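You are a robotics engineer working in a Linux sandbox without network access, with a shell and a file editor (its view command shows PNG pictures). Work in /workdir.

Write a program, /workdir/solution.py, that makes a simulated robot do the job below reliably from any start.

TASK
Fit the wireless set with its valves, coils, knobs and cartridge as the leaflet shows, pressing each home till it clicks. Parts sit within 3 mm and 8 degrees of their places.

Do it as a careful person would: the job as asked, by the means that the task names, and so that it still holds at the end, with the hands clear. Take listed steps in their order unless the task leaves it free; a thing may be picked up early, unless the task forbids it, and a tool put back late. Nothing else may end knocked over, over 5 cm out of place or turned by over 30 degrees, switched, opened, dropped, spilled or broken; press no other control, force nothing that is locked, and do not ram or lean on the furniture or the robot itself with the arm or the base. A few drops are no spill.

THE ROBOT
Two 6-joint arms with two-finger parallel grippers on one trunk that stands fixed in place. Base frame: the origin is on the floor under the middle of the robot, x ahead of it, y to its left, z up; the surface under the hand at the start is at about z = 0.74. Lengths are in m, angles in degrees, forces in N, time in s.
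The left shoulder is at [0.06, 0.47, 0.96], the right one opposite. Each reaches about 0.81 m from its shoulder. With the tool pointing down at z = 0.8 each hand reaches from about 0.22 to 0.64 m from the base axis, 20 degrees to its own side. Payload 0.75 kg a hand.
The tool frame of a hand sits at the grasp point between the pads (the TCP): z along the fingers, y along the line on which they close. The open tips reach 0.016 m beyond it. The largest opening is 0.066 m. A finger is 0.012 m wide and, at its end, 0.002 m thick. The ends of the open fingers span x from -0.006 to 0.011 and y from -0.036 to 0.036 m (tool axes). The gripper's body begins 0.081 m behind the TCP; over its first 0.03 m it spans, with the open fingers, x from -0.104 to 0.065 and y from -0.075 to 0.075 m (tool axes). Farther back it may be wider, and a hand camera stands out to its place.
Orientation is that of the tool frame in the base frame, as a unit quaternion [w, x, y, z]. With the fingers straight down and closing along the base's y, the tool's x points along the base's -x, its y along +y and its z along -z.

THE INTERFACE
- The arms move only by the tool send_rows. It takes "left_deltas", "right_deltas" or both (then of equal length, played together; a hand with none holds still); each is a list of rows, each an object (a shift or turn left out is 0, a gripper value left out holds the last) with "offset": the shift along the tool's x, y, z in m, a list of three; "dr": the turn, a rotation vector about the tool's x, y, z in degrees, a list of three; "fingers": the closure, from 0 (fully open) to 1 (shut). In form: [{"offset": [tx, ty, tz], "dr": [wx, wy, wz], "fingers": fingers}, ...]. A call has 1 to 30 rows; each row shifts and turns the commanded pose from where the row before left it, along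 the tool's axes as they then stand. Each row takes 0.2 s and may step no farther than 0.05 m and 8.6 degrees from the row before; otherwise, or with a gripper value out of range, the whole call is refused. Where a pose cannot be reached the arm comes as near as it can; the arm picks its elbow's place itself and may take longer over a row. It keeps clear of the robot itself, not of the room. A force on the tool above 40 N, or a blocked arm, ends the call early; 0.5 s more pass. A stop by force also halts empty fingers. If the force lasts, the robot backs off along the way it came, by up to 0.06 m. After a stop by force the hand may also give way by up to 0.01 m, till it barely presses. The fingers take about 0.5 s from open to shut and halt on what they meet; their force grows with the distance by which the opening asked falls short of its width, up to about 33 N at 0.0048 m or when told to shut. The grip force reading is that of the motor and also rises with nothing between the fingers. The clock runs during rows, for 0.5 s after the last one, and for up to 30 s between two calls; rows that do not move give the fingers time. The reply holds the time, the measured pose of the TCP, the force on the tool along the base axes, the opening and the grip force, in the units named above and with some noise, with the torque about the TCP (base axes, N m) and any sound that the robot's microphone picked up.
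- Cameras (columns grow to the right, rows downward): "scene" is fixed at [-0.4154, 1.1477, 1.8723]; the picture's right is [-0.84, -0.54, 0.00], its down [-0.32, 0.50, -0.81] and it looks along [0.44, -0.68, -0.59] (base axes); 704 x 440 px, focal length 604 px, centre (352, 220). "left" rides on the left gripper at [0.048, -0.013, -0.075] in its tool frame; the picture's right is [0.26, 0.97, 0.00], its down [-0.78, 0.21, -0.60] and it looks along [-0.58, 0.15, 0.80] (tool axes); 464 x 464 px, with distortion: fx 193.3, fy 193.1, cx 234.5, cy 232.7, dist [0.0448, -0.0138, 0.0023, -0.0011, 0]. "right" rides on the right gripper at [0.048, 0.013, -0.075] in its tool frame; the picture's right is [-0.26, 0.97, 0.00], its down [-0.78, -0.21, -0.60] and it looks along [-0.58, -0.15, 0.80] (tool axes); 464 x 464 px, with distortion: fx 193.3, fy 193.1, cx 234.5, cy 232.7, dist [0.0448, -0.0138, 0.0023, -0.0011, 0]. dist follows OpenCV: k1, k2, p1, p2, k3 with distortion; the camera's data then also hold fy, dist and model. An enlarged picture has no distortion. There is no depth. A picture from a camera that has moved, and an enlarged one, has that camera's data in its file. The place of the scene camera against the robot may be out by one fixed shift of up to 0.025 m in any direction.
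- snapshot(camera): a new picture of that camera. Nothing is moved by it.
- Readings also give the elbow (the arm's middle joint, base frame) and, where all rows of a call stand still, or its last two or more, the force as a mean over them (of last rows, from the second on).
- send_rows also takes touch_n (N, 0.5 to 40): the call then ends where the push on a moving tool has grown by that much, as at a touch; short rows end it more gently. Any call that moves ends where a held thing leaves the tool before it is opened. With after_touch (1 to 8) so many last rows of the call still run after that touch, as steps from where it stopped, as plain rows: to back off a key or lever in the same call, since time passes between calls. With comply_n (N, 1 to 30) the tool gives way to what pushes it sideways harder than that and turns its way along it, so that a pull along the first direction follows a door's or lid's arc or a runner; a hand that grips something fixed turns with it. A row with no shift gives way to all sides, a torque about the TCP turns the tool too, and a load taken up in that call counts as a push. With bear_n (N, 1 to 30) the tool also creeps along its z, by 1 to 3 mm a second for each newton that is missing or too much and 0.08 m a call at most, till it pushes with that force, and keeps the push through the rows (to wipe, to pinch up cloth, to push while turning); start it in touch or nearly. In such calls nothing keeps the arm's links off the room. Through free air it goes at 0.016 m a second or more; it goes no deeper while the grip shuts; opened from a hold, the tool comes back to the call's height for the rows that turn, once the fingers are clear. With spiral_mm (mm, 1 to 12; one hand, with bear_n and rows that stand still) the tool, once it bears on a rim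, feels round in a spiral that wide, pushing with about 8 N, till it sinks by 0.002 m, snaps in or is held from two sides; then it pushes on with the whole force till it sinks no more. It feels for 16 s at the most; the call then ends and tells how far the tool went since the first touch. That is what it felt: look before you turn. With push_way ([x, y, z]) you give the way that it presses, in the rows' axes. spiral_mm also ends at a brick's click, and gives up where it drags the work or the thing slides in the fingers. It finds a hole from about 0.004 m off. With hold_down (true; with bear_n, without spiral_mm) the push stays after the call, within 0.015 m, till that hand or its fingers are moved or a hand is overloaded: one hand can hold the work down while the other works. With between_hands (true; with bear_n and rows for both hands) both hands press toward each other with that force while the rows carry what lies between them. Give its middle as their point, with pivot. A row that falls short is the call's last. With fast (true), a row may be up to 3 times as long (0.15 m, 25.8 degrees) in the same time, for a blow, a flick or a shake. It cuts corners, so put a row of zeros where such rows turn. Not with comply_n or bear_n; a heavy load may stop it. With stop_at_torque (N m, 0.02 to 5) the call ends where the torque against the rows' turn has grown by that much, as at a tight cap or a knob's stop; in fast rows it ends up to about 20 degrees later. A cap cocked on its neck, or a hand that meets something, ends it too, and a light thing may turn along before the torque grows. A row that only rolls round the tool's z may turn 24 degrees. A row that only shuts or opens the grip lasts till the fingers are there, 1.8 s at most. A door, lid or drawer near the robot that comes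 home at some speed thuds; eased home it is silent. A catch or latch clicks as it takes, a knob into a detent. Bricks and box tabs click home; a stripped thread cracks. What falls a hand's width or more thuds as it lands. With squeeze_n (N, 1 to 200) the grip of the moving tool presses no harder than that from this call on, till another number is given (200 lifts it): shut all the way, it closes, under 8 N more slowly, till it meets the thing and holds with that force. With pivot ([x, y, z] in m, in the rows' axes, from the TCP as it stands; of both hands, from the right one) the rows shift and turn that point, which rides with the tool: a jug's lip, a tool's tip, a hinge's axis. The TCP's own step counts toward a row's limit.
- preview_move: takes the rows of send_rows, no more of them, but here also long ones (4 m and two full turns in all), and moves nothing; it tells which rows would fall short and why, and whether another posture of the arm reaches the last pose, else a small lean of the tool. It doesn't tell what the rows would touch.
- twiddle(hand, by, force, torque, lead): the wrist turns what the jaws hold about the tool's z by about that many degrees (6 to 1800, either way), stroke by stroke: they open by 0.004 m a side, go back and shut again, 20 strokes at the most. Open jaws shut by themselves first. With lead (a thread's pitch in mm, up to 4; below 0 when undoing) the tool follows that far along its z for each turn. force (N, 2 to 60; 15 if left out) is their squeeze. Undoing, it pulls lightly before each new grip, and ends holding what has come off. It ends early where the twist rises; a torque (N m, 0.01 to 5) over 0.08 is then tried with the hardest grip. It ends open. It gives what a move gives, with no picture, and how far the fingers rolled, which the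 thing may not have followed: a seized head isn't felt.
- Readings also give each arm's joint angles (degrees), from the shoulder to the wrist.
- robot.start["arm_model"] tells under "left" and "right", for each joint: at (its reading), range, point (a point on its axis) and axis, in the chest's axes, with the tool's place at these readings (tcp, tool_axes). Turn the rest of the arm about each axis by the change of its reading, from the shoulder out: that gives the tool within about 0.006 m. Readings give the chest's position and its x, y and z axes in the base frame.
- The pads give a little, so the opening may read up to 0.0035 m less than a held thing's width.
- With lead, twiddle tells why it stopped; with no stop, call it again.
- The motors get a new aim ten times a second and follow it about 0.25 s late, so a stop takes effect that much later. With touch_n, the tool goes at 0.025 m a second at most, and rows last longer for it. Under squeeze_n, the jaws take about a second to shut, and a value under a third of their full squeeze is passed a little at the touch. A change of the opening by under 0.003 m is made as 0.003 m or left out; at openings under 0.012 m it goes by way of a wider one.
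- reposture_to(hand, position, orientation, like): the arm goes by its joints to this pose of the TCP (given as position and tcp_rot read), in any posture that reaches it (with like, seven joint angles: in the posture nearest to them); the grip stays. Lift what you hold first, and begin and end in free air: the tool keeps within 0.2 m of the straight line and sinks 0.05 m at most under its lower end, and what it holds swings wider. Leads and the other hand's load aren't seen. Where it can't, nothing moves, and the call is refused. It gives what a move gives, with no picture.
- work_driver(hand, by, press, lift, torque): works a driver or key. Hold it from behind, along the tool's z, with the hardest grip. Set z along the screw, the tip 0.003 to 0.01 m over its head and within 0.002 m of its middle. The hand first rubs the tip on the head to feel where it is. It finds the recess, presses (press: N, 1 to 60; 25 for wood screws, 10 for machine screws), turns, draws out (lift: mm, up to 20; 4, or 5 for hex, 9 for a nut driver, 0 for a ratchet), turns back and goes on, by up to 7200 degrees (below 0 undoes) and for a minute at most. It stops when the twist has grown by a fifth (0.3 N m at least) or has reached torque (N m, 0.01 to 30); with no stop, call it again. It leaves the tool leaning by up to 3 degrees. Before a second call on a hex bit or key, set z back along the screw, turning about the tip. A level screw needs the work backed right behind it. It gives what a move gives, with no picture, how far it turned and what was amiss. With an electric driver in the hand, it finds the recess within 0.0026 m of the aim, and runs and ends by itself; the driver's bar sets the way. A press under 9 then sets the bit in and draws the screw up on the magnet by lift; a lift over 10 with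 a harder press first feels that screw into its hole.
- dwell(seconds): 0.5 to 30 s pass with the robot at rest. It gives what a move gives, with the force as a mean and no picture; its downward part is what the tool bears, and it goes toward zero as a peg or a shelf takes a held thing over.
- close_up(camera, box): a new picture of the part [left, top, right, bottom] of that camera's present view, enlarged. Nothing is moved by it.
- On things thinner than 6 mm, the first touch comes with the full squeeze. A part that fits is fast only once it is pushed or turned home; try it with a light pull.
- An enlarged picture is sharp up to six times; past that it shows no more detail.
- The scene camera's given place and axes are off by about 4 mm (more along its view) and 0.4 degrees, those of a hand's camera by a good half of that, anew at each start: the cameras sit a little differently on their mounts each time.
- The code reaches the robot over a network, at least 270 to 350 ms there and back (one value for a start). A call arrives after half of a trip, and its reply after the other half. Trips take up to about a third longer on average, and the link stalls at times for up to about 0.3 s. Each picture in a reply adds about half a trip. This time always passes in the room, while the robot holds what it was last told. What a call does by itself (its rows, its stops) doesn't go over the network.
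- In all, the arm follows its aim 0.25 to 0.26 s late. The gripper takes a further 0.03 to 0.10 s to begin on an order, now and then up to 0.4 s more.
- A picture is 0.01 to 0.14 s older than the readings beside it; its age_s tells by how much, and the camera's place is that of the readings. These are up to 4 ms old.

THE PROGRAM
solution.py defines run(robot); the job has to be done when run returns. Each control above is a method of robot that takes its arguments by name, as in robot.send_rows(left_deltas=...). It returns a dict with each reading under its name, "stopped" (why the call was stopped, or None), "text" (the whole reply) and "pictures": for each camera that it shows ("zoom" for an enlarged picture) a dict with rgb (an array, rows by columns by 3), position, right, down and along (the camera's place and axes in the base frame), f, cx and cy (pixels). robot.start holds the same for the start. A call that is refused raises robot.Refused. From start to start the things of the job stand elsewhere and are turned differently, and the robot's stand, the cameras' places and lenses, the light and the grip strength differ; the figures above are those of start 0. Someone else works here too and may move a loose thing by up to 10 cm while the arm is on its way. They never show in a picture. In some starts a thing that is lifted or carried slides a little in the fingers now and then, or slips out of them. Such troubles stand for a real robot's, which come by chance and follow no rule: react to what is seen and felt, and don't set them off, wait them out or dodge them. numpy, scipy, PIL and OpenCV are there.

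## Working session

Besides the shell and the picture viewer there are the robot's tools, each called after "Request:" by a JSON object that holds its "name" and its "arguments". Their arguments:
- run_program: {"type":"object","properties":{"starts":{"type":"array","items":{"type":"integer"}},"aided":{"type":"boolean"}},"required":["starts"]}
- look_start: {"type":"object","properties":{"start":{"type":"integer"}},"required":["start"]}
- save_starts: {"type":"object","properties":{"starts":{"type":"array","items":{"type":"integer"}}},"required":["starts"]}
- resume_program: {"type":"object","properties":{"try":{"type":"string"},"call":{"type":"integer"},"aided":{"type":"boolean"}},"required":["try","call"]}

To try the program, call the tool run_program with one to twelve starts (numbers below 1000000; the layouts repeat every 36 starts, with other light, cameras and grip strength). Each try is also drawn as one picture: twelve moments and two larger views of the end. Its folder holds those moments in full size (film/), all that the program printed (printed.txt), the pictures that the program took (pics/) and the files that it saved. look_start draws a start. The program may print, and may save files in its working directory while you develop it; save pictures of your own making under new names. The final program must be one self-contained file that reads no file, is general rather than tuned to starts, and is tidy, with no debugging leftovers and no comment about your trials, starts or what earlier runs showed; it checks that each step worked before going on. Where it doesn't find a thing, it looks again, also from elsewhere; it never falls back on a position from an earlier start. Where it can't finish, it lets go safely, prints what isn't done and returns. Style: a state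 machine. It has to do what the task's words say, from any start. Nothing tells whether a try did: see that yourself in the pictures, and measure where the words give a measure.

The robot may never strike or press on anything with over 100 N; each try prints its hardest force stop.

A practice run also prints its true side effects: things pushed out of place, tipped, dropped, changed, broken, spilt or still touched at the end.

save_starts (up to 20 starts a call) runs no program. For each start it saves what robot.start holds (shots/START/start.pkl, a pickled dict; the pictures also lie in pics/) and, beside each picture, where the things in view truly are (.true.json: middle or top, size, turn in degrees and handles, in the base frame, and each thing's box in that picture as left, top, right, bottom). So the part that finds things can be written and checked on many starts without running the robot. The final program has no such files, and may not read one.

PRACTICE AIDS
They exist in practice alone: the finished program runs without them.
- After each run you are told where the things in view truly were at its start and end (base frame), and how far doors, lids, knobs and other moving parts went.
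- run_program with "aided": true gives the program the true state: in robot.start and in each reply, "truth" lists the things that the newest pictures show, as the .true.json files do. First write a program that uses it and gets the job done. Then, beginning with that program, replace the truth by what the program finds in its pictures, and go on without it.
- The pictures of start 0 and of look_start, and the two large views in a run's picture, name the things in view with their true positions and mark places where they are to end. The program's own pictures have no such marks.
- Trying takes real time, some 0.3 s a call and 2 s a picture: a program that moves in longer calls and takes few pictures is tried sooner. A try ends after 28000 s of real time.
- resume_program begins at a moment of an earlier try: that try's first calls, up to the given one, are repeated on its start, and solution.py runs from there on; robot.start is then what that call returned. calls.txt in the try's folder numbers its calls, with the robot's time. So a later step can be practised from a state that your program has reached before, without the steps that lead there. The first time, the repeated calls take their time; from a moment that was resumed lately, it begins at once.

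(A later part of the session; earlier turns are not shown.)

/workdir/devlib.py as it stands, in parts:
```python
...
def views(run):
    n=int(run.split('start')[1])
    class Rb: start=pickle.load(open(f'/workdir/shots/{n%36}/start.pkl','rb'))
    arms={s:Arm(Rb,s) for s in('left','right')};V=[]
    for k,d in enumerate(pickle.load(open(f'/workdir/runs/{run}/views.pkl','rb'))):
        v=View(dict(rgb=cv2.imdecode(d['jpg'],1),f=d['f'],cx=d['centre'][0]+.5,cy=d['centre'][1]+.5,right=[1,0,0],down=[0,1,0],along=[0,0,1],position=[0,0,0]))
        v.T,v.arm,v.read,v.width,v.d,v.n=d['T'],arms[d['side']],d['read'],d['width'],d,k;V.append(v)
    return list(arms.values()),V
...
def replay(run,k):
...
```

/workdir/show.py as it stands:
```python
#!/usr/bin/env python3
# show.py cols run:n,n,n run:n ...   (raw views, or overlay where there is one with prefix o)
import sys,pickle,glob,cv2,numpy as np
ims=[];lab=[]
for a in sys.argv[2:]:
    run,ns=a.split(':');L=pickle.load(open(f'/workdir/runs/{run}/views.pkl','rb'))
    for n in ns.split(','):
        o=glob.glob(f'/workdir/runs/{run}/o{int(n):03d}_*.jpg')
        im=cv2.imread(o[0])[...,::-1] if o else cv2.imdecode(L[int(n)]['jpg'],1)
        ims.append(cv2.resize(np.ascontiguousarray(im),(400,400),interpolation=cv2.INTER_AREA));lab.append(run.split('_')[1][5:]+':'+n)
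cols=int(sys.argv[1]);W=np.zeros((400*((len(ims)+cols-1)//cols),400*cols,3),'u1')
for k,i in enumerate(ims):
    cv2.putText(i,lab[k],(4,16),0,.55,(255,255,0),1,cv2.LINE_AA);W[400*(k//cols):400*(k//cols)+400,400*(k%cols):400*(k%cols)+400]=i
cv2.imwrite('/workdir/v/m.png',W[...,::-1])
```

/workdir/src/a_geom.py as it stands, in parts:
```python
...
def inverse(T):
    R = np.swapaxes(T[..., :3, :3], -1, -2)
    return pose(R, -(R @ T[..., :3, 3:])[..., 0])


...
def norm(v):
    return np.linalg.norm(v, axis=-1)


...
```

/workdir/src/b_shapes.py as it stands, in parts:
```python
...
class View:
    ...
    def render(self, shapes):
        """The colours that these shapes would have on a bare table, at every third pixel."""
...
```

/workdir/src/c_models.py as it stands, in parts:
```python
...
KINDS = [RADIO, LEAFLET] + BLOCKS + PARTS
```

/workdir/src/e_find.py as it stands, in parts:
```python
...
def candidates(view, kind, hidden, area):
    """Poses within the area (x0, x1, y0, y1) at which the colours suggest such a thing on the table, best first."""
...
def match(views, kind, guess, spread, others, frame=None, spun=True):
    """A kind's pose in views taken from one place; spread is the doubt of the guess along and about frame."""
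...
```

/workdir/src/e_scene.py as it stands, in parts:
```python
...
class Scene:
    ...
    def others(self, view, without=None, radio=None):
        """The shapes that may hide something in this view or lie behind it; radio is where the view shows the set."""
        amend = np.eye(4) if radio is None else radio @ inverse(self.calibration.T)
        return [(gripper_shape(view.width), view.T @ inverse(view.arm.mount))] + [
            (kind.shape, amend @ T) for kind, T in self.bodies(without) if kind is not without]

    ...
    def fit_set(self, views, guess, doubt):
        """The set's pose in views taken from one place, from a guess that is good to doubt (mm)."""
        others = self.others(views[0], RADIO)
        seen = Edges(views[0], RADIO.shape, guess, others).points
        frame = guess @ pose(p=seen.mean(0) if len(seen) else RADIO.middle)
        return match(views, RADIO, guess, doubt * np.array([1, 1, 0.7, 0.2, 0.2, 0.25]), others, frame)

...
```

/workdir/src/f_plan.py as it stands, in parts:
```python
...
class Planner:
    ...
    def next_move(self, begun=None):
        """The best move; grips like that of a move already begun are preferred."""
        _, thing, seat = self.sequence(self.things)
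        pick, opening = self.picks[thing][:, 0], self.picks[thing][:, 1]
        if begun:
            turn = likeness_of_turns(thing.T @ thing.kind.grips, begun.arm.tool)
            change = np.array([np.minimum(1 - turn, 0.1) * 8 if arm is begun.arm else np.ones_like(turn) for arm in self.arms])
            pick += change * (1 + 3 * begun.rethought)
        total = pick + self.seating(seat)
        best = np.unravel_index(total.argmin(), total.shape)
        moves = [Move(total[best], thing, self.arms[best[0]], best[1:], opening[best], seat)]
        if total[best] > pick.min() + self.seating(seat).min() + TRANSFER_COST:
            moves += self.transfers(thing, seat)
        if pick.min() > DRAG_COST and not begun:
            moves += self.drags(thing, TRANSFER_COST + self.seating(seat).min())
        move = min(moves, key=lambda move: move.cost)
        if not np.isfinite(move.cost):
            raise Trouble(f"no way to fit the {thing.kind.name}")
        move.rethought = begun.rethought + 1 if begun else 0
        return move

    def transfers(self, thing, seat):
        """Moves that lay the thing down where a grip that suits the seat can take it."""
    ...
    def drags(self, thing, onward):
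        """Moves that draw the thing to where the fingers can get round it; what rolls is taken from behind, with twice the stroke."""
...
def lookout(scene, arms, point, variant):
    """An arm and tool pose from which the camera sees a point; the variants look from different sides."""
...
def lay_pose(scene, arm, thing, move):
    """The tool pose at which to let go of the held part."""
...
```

```bash
cd /workdir && awk '/ENTRY knob 1/{c++} c==1' runs/039_start23/trace.txt | sed 's/  */ /g; s/\[ /[/g' | cut -c1-150 | head -120; ./show.py 4 039_start23:105,107,111,113,115,121,122,123
```

```text
 ENTRY knob 1 [-1. -0.8 0.1] aside [-1. -0.9] [-1. -0.9] bias [0. 0. 0.]
STATE press t=364
 press 7 [-1. 0.8 -0.2] [-2.3 1.8 7.5] [0.2 0.2 -0. ]
 press 10 [-1. 0.7 -0.4] [-5.2 3.5 9.7] [0.1 0.3 -0.1]
 press 13 [-0.9 0.6 -0.5] [-5.4 4.6 12.4] [0. 0.3 0. ]
 press 16 [-0.7 0.4 -0.6] [5.8 -5.5 17.3] [-0. 0.2 0. ]
 press 19 [-0.7 0.4 -0.9] [0.6 -1.1 18.6] [0. 0.3 0. ]
 press 22 [-0.6 0.3 -1. ] [7.1 -6.8 23. ] [-0.2 0.1 -0. ]
 press 25 [-0.9 0.5 -1.2] [-0.3 -0.2 23.4] [-0.2 0.1 -0.1]
 set tracked 104 [0.5 -0.6 2.2 -0.1 -0.1 -0.1] 0.82 288
 off 105 [-2.7 1.2 14. -1. -1. -1.3] sup 0.88 force [-9.1 7.5 0. ]
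 PRESSED height 14.3 tilt 1.4 slid 0.3 False
STATE lift_off t=381
STATE enter t=386
 set tracked 106 [0.2 -2.7 0.2 0. 0. 0.3] 0.54 238
 set 106 [-41.8 -21. 21.9 -0.7 6.6 0.9] 0.98 424
 off 107 [-3. -0.4 59.3 -1.1 -0.5 -1.1] sup 0.88 force [-13.2 11.2 -1.7]
 h 12 [-0.1 -0.6 -2.4] [7.4 -6.3 1. ]
 h 8 [0.5 0.6 -1.6] [9.4 -6.7 0.8]
 set tracked 108 [-0.7 0.1 0.5 0.3 0. 0.4] 0.23 89
 set 108 [36.8 -19.2 12.1 -0.5 6.6 1.5] 0.81 212
 off 109 [-77.4 16.8 21.5 -1.6 -0.6 -1.2] sup 0.86 force [9.4 -6.7 0.8]
 h 5 [-1.5 0.7 -7. ] [11.8 -9. -2. ]
 h 2 [0.4 0.7 1.2] [-5. 3.7 -2.6]
 h -1 [2.3 -0.1 1.3] [9.5 -6.2 -1.6]
 set tracked 110 [0.4 1. -0.6 -0.1 -0.1 -0.1] 0.10 22
 set 110 [-21.1 -18.8 13.9 1.8 0. 0.9] 0.37 61
 off 111 [-2.3 -1.5 12.1 -0.7 0.1 -1.3] sup 0.81 force [1.9 -1.2 1.2]
 ENTRY knob 2 [1.9 -0.6 -1.8] aside [1.4 1. ] [1.4 1. ] bias [-0. 0.1 0.1]
STATE press t=401
 press 7 [-2.4 1.9 -6.7] [-1.1 0.9 1.9] [0.4 0.6 -0.1]
 set tracked 112 [-0. 0.2 -0.2 0. 0. 0. ] 0.08 17
 set 112 [-27.4 -24.3 8.4 0.3 -0. 1.1] 0.37 67
 off 113 [-2.6 -1.2 6.3 -0.6 0.4 -1.2] sup 0.80 force [1.3 -0.9 -0. ]
 PRESSED height 6.5 tilt 0.7 slid 0.0 False
 press 7 [0.3 0.6 -2. ] [5.6 -2.9 7.3] [-0.1 -0.1 -0.2]
 press 10 [0.3 0.4 -2.4] [-3. 1.8 8.6] [-0.1 -0.2 -0.3]
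 set tracked 114 [-0. 0.4 -0.2 -0. -0. -0. ] 0.07 10
 set 114 [-16.2 -25.7 8.1 0.6 0. 2. ] 0.22 66
 off 115 [-2. -2.1 4.7 -0.3 0.1 -1.3] sup 0.81 force [-0.4 -0.1 -0.6]
 PRESSED height 4.8 tilt 0.3 slid 0.1 False
 press 7 [-0.6 -0. -0.4] [2.6 -1.1 7.7] [0. -0.1 -0.1]
 press 10 [-0.6 -0. -0.6] [-1.7 1.1 9.8] [0. -0. -0.2]
 press 13 [-0.4 -0.3 -0.9] [1.1 -0.7 13.9] [-0.1 -0.2 -0.3]
 press 16 [-0.4 -0.3 -1. ] [-0.4 0.2 14.2] [-0.1 -0.2 -0.2]
 press 19 [-0.3 -0.4 -1.2] [-3. 1.7 16.6] [-0.1 -0.1 -0.2]
 press 22 [-0.2 -0.5 -1.4] [6.5 -4.5 21.5] [-0.1 -0.3 -0.3]
 press 25 [-0.4 -0.5 -1.4] [2.5 -1.7 23.2] [-0.2 -0.2 -0.2]
 set tracked 116 [0.2 0.2 -0.2 -0. -0. -0. ] 0.08 20
 set 116 [-19.9 -33.1 15.9 -2.5 2.8 3.9] 0.23 88
 off 117 [-1.1 -1.3 4.6 -0.2 -0.8 -1.8] sup 0.78 force [-4.5 3.2 -0.2]
 PRESSED height 4.6 tilt 0.9 slid 0.3 False
 press 7 [0.6 -0.5 -0.1] [0.8 -0.7 6.5] [-0.1 -0.3 -0.1]
 press 10 [0.6 -0.4 -0.3] [6.6 -4.5 11.3] [-0.1 -0.4 -0.2]
 press 13 [0.3 -0.1 -0.5] [-2.1 1.2 10.8] [-0.1 -0.3 -0.2]
 press 16 [0.4 -0.3 -0.6] [3.1 -1.6 14.9] [-0.1 -0.3 -0.2]
 press 19 [0.5 -0.4 -0.9] [6.5 -4.2 17.6] [-0.3 -0.4 -0.2]
 press 22 [0.4 -0.3 -1. ] [-3.6 2.3 18.3] [-0.2 -0.4 -0.2]
 press 25 [0.5 -0.4 -1.2] [1.1 -0.9 22.2] [-0.2 -0.4 -0.2]
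 press 28 [0.7 -0.6 -1.3] [6.8 -5.2 26.1] [-0.2 -0.4 -0.1]
 set tracked 118 [-0.2 0.4 -0.2 -0. -0. -0. ] 0.07 14
 set 118 [-17.2 -27.5 10.6 -0.1 0.9 2.4] 0.19 58
 off 119 [-0.6 -0.4 4.8 0.1 -0.9 -1.9] sup 0.79 force [-3.9 3.3 0.4]
 PRESSED height 4.7 tilt 0.9 slid 0.5 False
 press 7 [1. -0.8 -0.2] [4.3 -2.7 7.2] [-0.2 -0.4 -0.2]
 press 10 [0.2 -0.1 -0.6] [4.8 -3. 10.4] [-0.2 -0.3 -0.1]
 press 13 [0.2 -0.1 -0.8] [-2.1 0.8 11.1] [-0.2 -0.3 -0.1]
 press 16 [0.3 -0.3 -0.9] [4. -2.5 16. ] [-0.2 -0.3 -0.1]
 press 19 [0.4 -0.3 -0.9] [7.2 -5.2 18.1] [-0.2 -0.3 -0.1]
 press 22 [0.6 -0.1 -0.9] [3.5 -1.8 19.2] [-0.3 -0.5 -0.1]
 press 25 [0.6 -0.2 -1. ] [7.8 -5.3 22.7] [-0.3 -0.5 -0.1]
 press 28 [0.6 -0.2 -1.2] [8.9 -6.5 25.5] [-0.3 -0.5 -0.1]
 set tracked 120 [0.3 0.5 -0.6 -0.1 -0.1 -0.1] 0.07 12
 set 120 [-17.4 -21.9 14.8 1.2 -0.2 1.5] 0.32 56
 off 121 [-0.2 -0.4 4.9 -0.1 -0.7 -2. ] sup 0.80 force [1.1 -0.4 1. ]
 PRESSED height 4.8 tilt 0.7 slid 0.6 False
STATE let_go t=476
 set tracked 122 [0.5 -0. 0.2 -0. -0.1 0.1] 0.07 35
 set 122 [-33.4 -22.9 16.1 0.7 1.9 -0.1] 0.53 186
 CHECK knob 123 [-1.3 -1.9 11.6 1.3 -4.3 3. ] merit 0.02 clicked False
STATE plan t=479
STATE push_home t=479
 arrived [0.3 -2.2 10.4]
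 set 124 [-37.1 -21.5 20.5 -1. 6.4 1.5] 0.93 382
 CHECK knob 125 [0. -0. 14.6 0. 0. -6. ] merit 0.00 clicked False
TROUBLE the left arm cannot reach there
STATE recover t=488
STATE plan t=494
STATE push_home t=494
 arrived [2.4 1.2 7. ]
 set 126 [-34.7 -20.7 20.3 -1. 5.5 1.2] 0.71 235
 CHECK knob 127 [-0. -0. 13.6 0. -0. 4. ] merit 0.00 clicked False
TROUBLE the left arm cannot reach there
STATE recover t=501
STATE plan t=507
STATE push_home t=507
 arrived [1.7 -1.4 7.2]
 set 128 [-27.7 -14.8 21. 2.5 0.9 2.7] 0.36 138
TROUBLE the set is not where it was
STATE recover t=513
STATE relocate t=518
 arrived [-0.7 -0.2 5.1]
 calib 130 left 0.91 864 [-49.9 -8.6 14.7 0.9 6.1 0.2] [-1. -0.1 0.7 4.3 3.5 0.7 0. 0.1 -0.5 -0. 0. 0. ]
STATE recover t=522
STATE plan t=525
STATE push_home t=525
 arrived [-3.7 -2.5 3.6]
 set 132 [-5.7 4.1 2.5 0.2 0.6 -0. ] 0.92 353
 CHECK knob 133 [0. 0. 12.4 0.2 -0. -6. ] merit 0.01 clicked False
 press 7 [-4.8 4.6 -16. ] [4.1 -2.8 1.5] [1. 1. -0.4]
 PUSHED height -14.9 False
 set tracked 134 [0.1 0.4 -0.1 -0. 0. 0.3] 0.91 336
 CHECK knob 135 [-0. 0. 9.1 0. 0.1 -7.9] merit 0.01 clicked False
STATE plan t=548
STATE search t=548
 arrived [5.1 -6.8 -5.5]
 calib 136 right 0.79 772 [1.8 -4.2 0.4 -1. 0.2 -0.5] [-1. -0.3 -0.4 5.6 1.4 0.8 0.8 -1.4 -0.8 -0.1 0.4 0.3]
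 measure 138 leaflet [747.6 94.7 871.7] merit 0.56 
 measure 139 leaflet [725.5 -98.4 874.9] merit 0.92 known
 measure 140 knob [515.9 285.2 743.8] merit 0.16 
```

View /workdir/v/m.png

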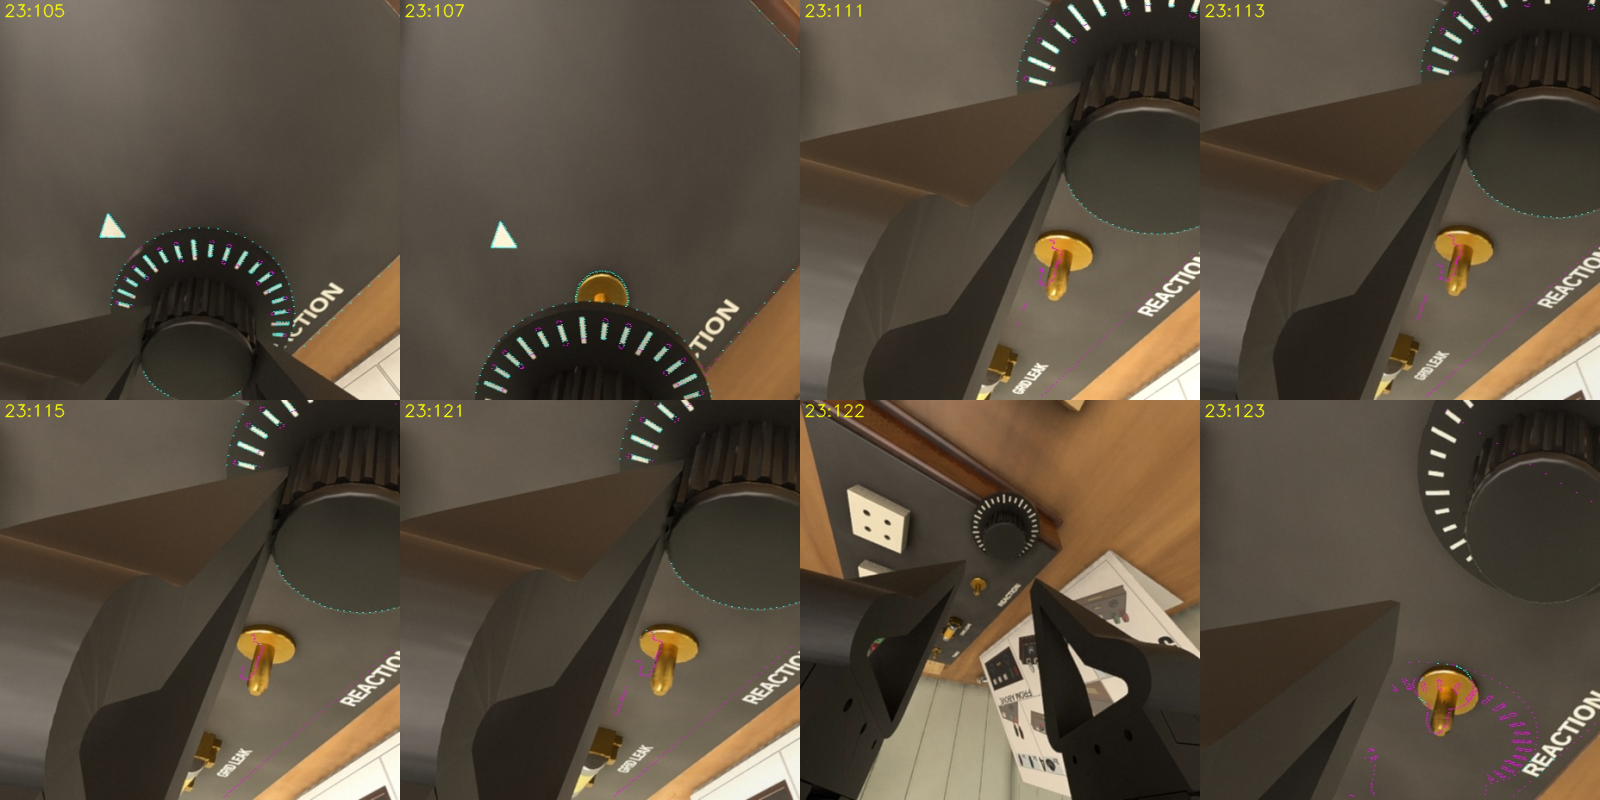

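```bash
cd /workdir && grep -n "calib\|^   set [0-9]\|MOVE" runs/039_start23/trace.txt | sed 's/  */ /g; s/\[ /[/g' | cut -c1-150 | head -30; echo; python3 - <<'E'
import glob,re,numpy as np
for d in sorted(glob.glob('runs/0[34][890]_*')):
    v=[]
    for l in open(d+'/trace.txt'):
        m=re.match(r'   set (\d+) \[(.*)\] ([\d.]+) (\d+)',l)
        if m and float(m[3])>.6:
            a=np.array(m[2].split(),float);v.append((np.linalg.norm(a[:3]),np.linalg.norm(a[3:])))
    if v:
        v=np.array(v);print(d[5:],len(v),'med %.1f %.1f max %.1f %.1f'%(*np.median(v,0),*v.max(0)),end=' | ')
        print('ncal',[sum(1 for l in open(d+'/trace.txt') if 'calib' in l and s in l) for s in('left','right')])
E
```

```text
7: calib 4 right 0.81 814 0 [-0. -0.4 -0.2 5.4 0.4 0.1 0. 0.1 -0.1 0. 0. 0. ]
17: calib 14 right 0.89 841 [-2.5 -4.1 0.4 -1. 0.2 0. ] [-0. -0.3 -0.4 5.6 0.8 0.7 -0. -0.4 -0.6 0. 0.1 0.1]
35: calib 32 right 0.96 450 [-0. -2.8 2.4 -0.6 0. -0.1] [-0. -0.6 -0. 5.5 0.8 0.7 -0.2 -0.5 -0.4 0.1 0.2 0.1]
54:MOVE cartridge right 0.7 [641.3 -508.7 744.1] 
75: set 51 [3.1 2.3 0.9 -1.1 -0. -0.2] 0.79 450
107: set 61 [2.9 2.7 0.5 -1.2 -0.1 -0.2] 0.59 293
119: set 63 [2.8 3.1 0.6 -0.4 -0. -0.3] 0.56 267
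136: set 71 [1.8 3.8 0.4 -0.9 -0.1 -0.5] 0.63 281
143: set 73 [1.7 3.6 0.6 -1.1 -0. -0.5] 0.59 269
152: set 75 [1.7 4.2 0.4 -0.7 -0.1 -0.4] 0.57 253
163: set 77 [1.5 4.1 0.3 -0.3 0. -0.4] 0.54 239
175: set 79 [1.5 3.7 0.3 -0.9 -0. -0.4] 0.54 243
187: set 81 [1.7 4.1 0.4 -0.4 -0.1 -0.5] 0.53 231
196: set 85 [1.8 -4.1 0.4 -0.7 0. -0.5] 0.70 335
206:MOVE knob left 0.0 [280.4 237. 748.3] 
227: set 96 [-38.2 -21.8 21.1 -1. 6.4 1.5] 0.89 318
255: set 106 [-41.8 -21. 21.9 -0.7 6.6 0.9] 0.98 424
260: set 108 [36.8 -19.2 12.1 -0.5 6.6 1.5] 0.81 212
266: set 110 [-21.1 -18.8 13.9 1.8 0. 0.9] 0.37 61
272: set 112 [-27.4 -24.3 8.4 0.3 -0. 1.1] 0.37 67
278: set 114 [-16.2 -25.7 8.1 0.6 0. 2. ] 0.22 66
289: set 116 [-19.9 -33.1 15.9 -2.5 2.8 3.9] 0.23 88
301: set 118 [-17.2 -27.5 10.6 -0.1 0.9 2.4] 0.19 58
313: set 120 [-17.4 -21.9 14.8 1.2 -0.2 1.5] 0.32 56
318: set 122 [-33.4 -22.9 16.1 0.7 1.9 -0.1] 0.53 186
323: set 124 [-37.1 -21.5 20.5 -1. 6.4 1.5] 0.93 382
330: set 126 [-34.7 -20.7 20.3 -1. 5.5 1.2] 0.71 235
337: set 128 [-27.7 -14.8 21. 2.5 0.9 2.7] 0.36 138
342: calib 130 left 0.91 864 [-49.9 -8.6 14.7 0.9 6.1 0.2] [-1. -0.1 0.7 4.3 3.5 0.7 0. 0.1 -0.5 -0. 0. 0. ]
347: set 132 [-5.7 4.1 2.5 0.2 0.6 -0. ] 0.92 353

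030_start0 29 med 2.2 0.4 max 3.5 1.2 | ncal [3, 2]
030_start1 59 med 3.4 0.4 max 4.9 1.0 | ncal [3, 2]
038_start10 16 med 2.3 0.4 max 5.6 0.7 | ncal [2, 3]
038_start15 18 med 2.8 0.4 max 5.0 0.9 | ncal [2, 2]
038_start2 19 med 3.9 0.5 max 14.8 3.7 | ncal [2, 8]
038_start4 30 med 4.5 0.7 max 18.4 4.3 | ncal [1, 3]
038_start5 18 med 2.1 0.4 max 4.8 1.1 | ncal [1, 4]
038_start9 24 med 3.8 1.0 max 21.7 3.5 | ncal [1, 10]
039_start14 23 med 1.4 0.4 max 4.8 1.3 | ncal [2, 7]
039_start16 18 med 2.6 0.3 max 5.4 0.5 | ncal [3, 2]
039_start18 16 med 2.7 0.4 max 6.9 1.0 | ncal [5, 4]
039_start19 18 med 2.2 0.6 max 5.3 1.2 | ncal [3, 2]
039_start20 21 med 4.3 0.4 max 7.1 0.9 | ncal [3, 2]
039_start21 17 med 2.7 0.4 max 5.8 0.9 | ncal [2, 2]
039_start22 17 med 1.8 0.5 max 15.5 1.1 | ncal [2, 2]
039_start23 29 med 6.1 1.5 max 51.7 6.8 | ncal [3, 5]
040_start25 17 med 1.1 0.4 max 7.8 1.4 | ncal [1, 5]
040_start26 17 med 1.4 0.3 max 4.8 0.8 | ncal [3, 6]
040_start27 16 med 1.9 0.6 max 6.8 1.6 | ncal [3, 3]
040_start28 21 med 3.0 0.5 max 7.5 1.1 | ncal [1, 3]
040_start29 16 med 1.6 0.5 max 5.3 1.0 | ncal [1, 3]
040_start30 16 med 1.5 0.4 max 7.3 1.1 | ncal [3, 4]
040_start31 16 med 1.6 0.5 max 3.3 1.4 | ncal [3, 3]
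040_start32 16 med 1.6 0.3 max 6.3 0.9 | ncal [2, 7]
040_start33 16 med 2.8 0.6 max 5.2 1.1 | ncal [2, 2]
040_start34 18 med 2.8 0.4 max 8.4 1.2 | ncal [4, 2]
040_start35 2 med 11.9 1.2 max 22.0 1.8 | ncal [1, 5]
```

```bash
cd /workdir
python3 - <<'E'
import glob,re,numpy as np
for d in sorted(glob.glob('runs/03[89]_*')+glob.glob('runs/040_*')):
    L=open(d+'/trace.txt').read().splitlines();o=[]
    for i,l in enumerate(L):
        m=re.match(r'   set (\d+) \[(.*)\] ([\d.]+) (\d+)',l)
        if m and (float(m[3])<.6 or 'tracked' in L[i-1]):
            t=re.match(r'   set tracked (\d+) \[(.*)\] ([\d.]+) (\d+)',L[i-1])
            o.append('%s:%s%s/%s'%(m[1],'t%s/%s>'%(t[3],t[4]) if t else '',m[3],m[4]))
    if o and '23' not in d[-2:]: print(d[5:],' '.join(o))
E
cat > mem.py <<'E'
from devlib import *
import tracemalloc,time
def prof(name,f):
    tracemalloc.start();t=time.time();r=f();print(name,'%.0f MB %.1fs'%(tracemalloc.get_traced_memory()[1]/1e6,time.time()-t));tracemalloc.stop();return r
arms,V=views('040_start28');A,sc,P=prof('planner',lambda:replay('040_start28',0))
v=[v for v in V if v.f<200][2]
for k in KINDS: prof('cand '+k.name,lambda:candidates(v,k,np.zeros((464,464),bool),sc.bounds))
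prof('render',lambda:v.render(sc.others(v)))
t=P.things[0];m=prof('next',lambda:P.next_move());t.local=inverse(m.grip);m.spot=None
prof('lay',lambda:lay_pose(sc,m.arm,t,m));prof('transfers',lambda:P.transfers(t,m.seat));prof('drags',lambda:P.drags(t,0));prof('look',lambda:lookout(sc,A,t.middle,0))
prof('seek',lambda:sc.fit_set([v],sc.calibration.T,10))
import resource;print(resource.getrusage(0).ru_maxrss/1e3)
E
python3 mem.py
```

```text
038_start15 351:t0.58/194>0.61/230
038_start2 96:t0.43/177>0.55/190 98:t0.51/187>0.53/186 100:t0.58/224>0.65/207 179:t0.50/33>0.38/41 260:t0.57/150>0.61/185 413:t0.57/131>0.47/109
038_start4 105:t0.13/48>0.86/224 114:t0.52/253>0.49/154 116:t0.25/89>0.65/263 120:t0.60/263>0.59/235 122:t0.58/257>0.62/249 157:t0.58/432>0.58/431 159:t0.59/418>0.59/428 190:t0.34/17>0.63/34 192:t0.00/0>0.69/23 194:t0.10/7>0.78/29 196:t0.14/7>0.81/26 198:t0.49/20>0.66/31 200:t0.02/1>0.68/25 202:t0.04/8>0.65/32 204:t0.05/9>0.81/44 220:t0.59/43>0.61/34 222:t0.25/27>0.65/85
038_start5 117:t0.42/64>0.62/100 119:t0.51/82>0.59/82
038_start9 199:t0.60/510>0.73/500 203:t0.56/407>0.58/340 205:t0.60/522>0.65/459 209:t0.58/434>0.60/363 215:t0.56/403>0.57/329 221:t0.50/282>0.61/296 223:t0.51/276>0.61/288 225:t0.51/280>0.60/282 249:t0.55/286>0.62/297 251:t0.55/267>0.66/282 253:t0.57/270>0.64/260
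039_start14 102:t0.58/166>0.62/167 104:t0.48/99>0.42/99 121:t0.56/249>0.65/267 131:t0.51/114>0.57/132 133:t0.45/100>0.50/104 135:t0.56/159>0.60/166 137:t0.54/229>0.79/365
039_start16 91:t0.58/228>0.57/242 93:t0.55/229>0.55/269 95:t0.49/224>0.50/266 106:t0.58/246>0.61/275 203:t0.52/304>0.53/311 239:t0.58/303>0.64/313 241:t0.59/278>0.66/279 257:0.07/24 289:t0.09/3>0.04/7 375:0.59/211
039_start19 212:t0.59/311>0.66/295 226:t0.54/311>0.67/319
039_start20 160:t0.54/197>0.59/149 163:t0.58/229>0.77/283 169:t0.55/150>0.68/144 171:t0.57/122>0.69/125 173:t0.57/100>0.67/101
039_start21 195:t0.57/38>0.96/62
039_start22 130:t0.57/196>0.62/193 132:t0.52/139>0.53/138 134:t0.42/117>0.48/129 136:t0.44/132>0.45/123 138:t0.42/118>0.44/113 171:t0.58/356>0.60/389
040_start25 262:t0.32/155>0.36/189 281:t0.59/273>0.60/337 286:t0.57/207>0.55/223 294:t0.51/188>0.49/217 312:t0.53/252>0.53/265 314:t0.51/244>0.50/254 316:t0.50/250>0.51/274 318:t0.49/245>0.39/71
040_start26 151:t0.57/133>0.55/123 153:t0.44/118>0.58/143 155:t0.43/109>0.47/120 157:t0.44/107>0.42/73
040_start28 174:t0.59/378>0.63/365 176:t0.58/372>0.65/360 184:t0.53/303>0.63/318 188:t0.58/267>0.64/295 190:t0.59/269>0.67/299 267:t0.35/201>0.48/189
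040_start29 204:0.10/50 206:t0.36/109>0.83/336
040_start33 106:t0.59/98>0.66/110 280:t0.00/0>0.09/12
040_start34 206:t0.56/363>0.64/379
planner 6 MB 0.1s
cand set 26 MB 0.1s
cand leaflet 53 MB 0.1s
cand coil block 19 MB 0.0s
cand valve block 20 MB 0.0s
cand cartridge rest 80 MB 0.2s
cand cartridge 9 MB 0.0s
cand knob 10 MB 0.0s
cand red coil 11 MB 0.0s
cand green coil 21 MB 0.0s
cand valve 109 MB 0.3s
render 13 MB 0.0s
next 1 MB 0.0s
lay 142 MB 2.0s
transfers 13 MB 1.1s
drags 6 MB 0.5s
look 0 MB 0.0s
seek 9 MB 0.1s
598.96
```

```bash
cd /workdir && ./show.py 4 038_start4:192,193 039_start16:257,258,289,290 040_start29:204,205 040_start33:280,281 040_start25:262,263; for a in "039_start16 set.257" "039_start16 set.289" "040_start29 set.204" "040_start33 set.280"; do set -- $a; grep -B3 -A3 "$2 " runs/$1/trace.txt | sed 's/  */ /g; s/\[ /[/g' | cut -c1-140; echo; done
```

```text
 arrived [-3.4 1.9 -4.1]
held 256 [-0. 0. -0.1 -0.1 -0.2 -0.1] merit 0.74
STATE enter t=838
 set 257 [13.8 10.5 15.7 -0.1 0.8 -0.4] 0.07 24
 off 258 [-3.4 1.6 51. -0.6 -0.4 0.1] sup 0.77 force [-5.9 -8.1 2.4]
 set tracked 259 [1.1 0.2 -0.7 0.2 0.1 0. ] 0.79 206
 off 260 [-3.2 2.6 28.4 -0.2 0. 0.1] sup 0.79 force [-5. -6.2 2.4]

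 PRESSED height 1.6 tilt 2.5 slid 0.5 True
STATE let_go t=935
 set tracked 289 [-0.2 -0.1 -0.4 -0. 0.1 -0. ] 0.09 3
 set 289 [8.3 -20.3 8.5 0.3 0.4 0.6] 0.04 7
 CHECK valve 290 [-2.5 -0.4 1.7 -0.1 -0.7 1. ] merit 0.53 clicked True
STATE plan t=939
 planner 16

 arrived [2.5 2.4 14.2]
held 203 [-0.4 0.4 0.5 1.6 1.8 -0.5] merit 0.65
STATE enter t=717
 set 204 [-0.6 16.3 9.7 0. 0.8 -1. ] 0.10 50
 off 205 [3.5 2.2 69.1 -1.1 0.7 -3.4] sup 0.62 force [-0.8 -0.3 0.9]
 set tracked 206 [0.2 -1.7 2.5 -0.2 -0.2 -0.4] 0.36 109
 set 206 [1.4 4.7 2.1 0.7 -0.1 -0.6] 0.83 336

 PRESSED height 1.2 tilt 0.8 slid 0.8 True
STATE let_go t=840
 set tracked 280 [-0. 0. -0. -0. 0. 0.] 0.00 0
 set 280 [3.7 11.7 9.5 -0.3 -1.3 1.3] 0.09 12
 CHECK valve 281 [-0. -0. -0.5 -0.3 -0.2 -0.1] merit 0.61 clicked True
STATE plan t=844
 planner 21
```

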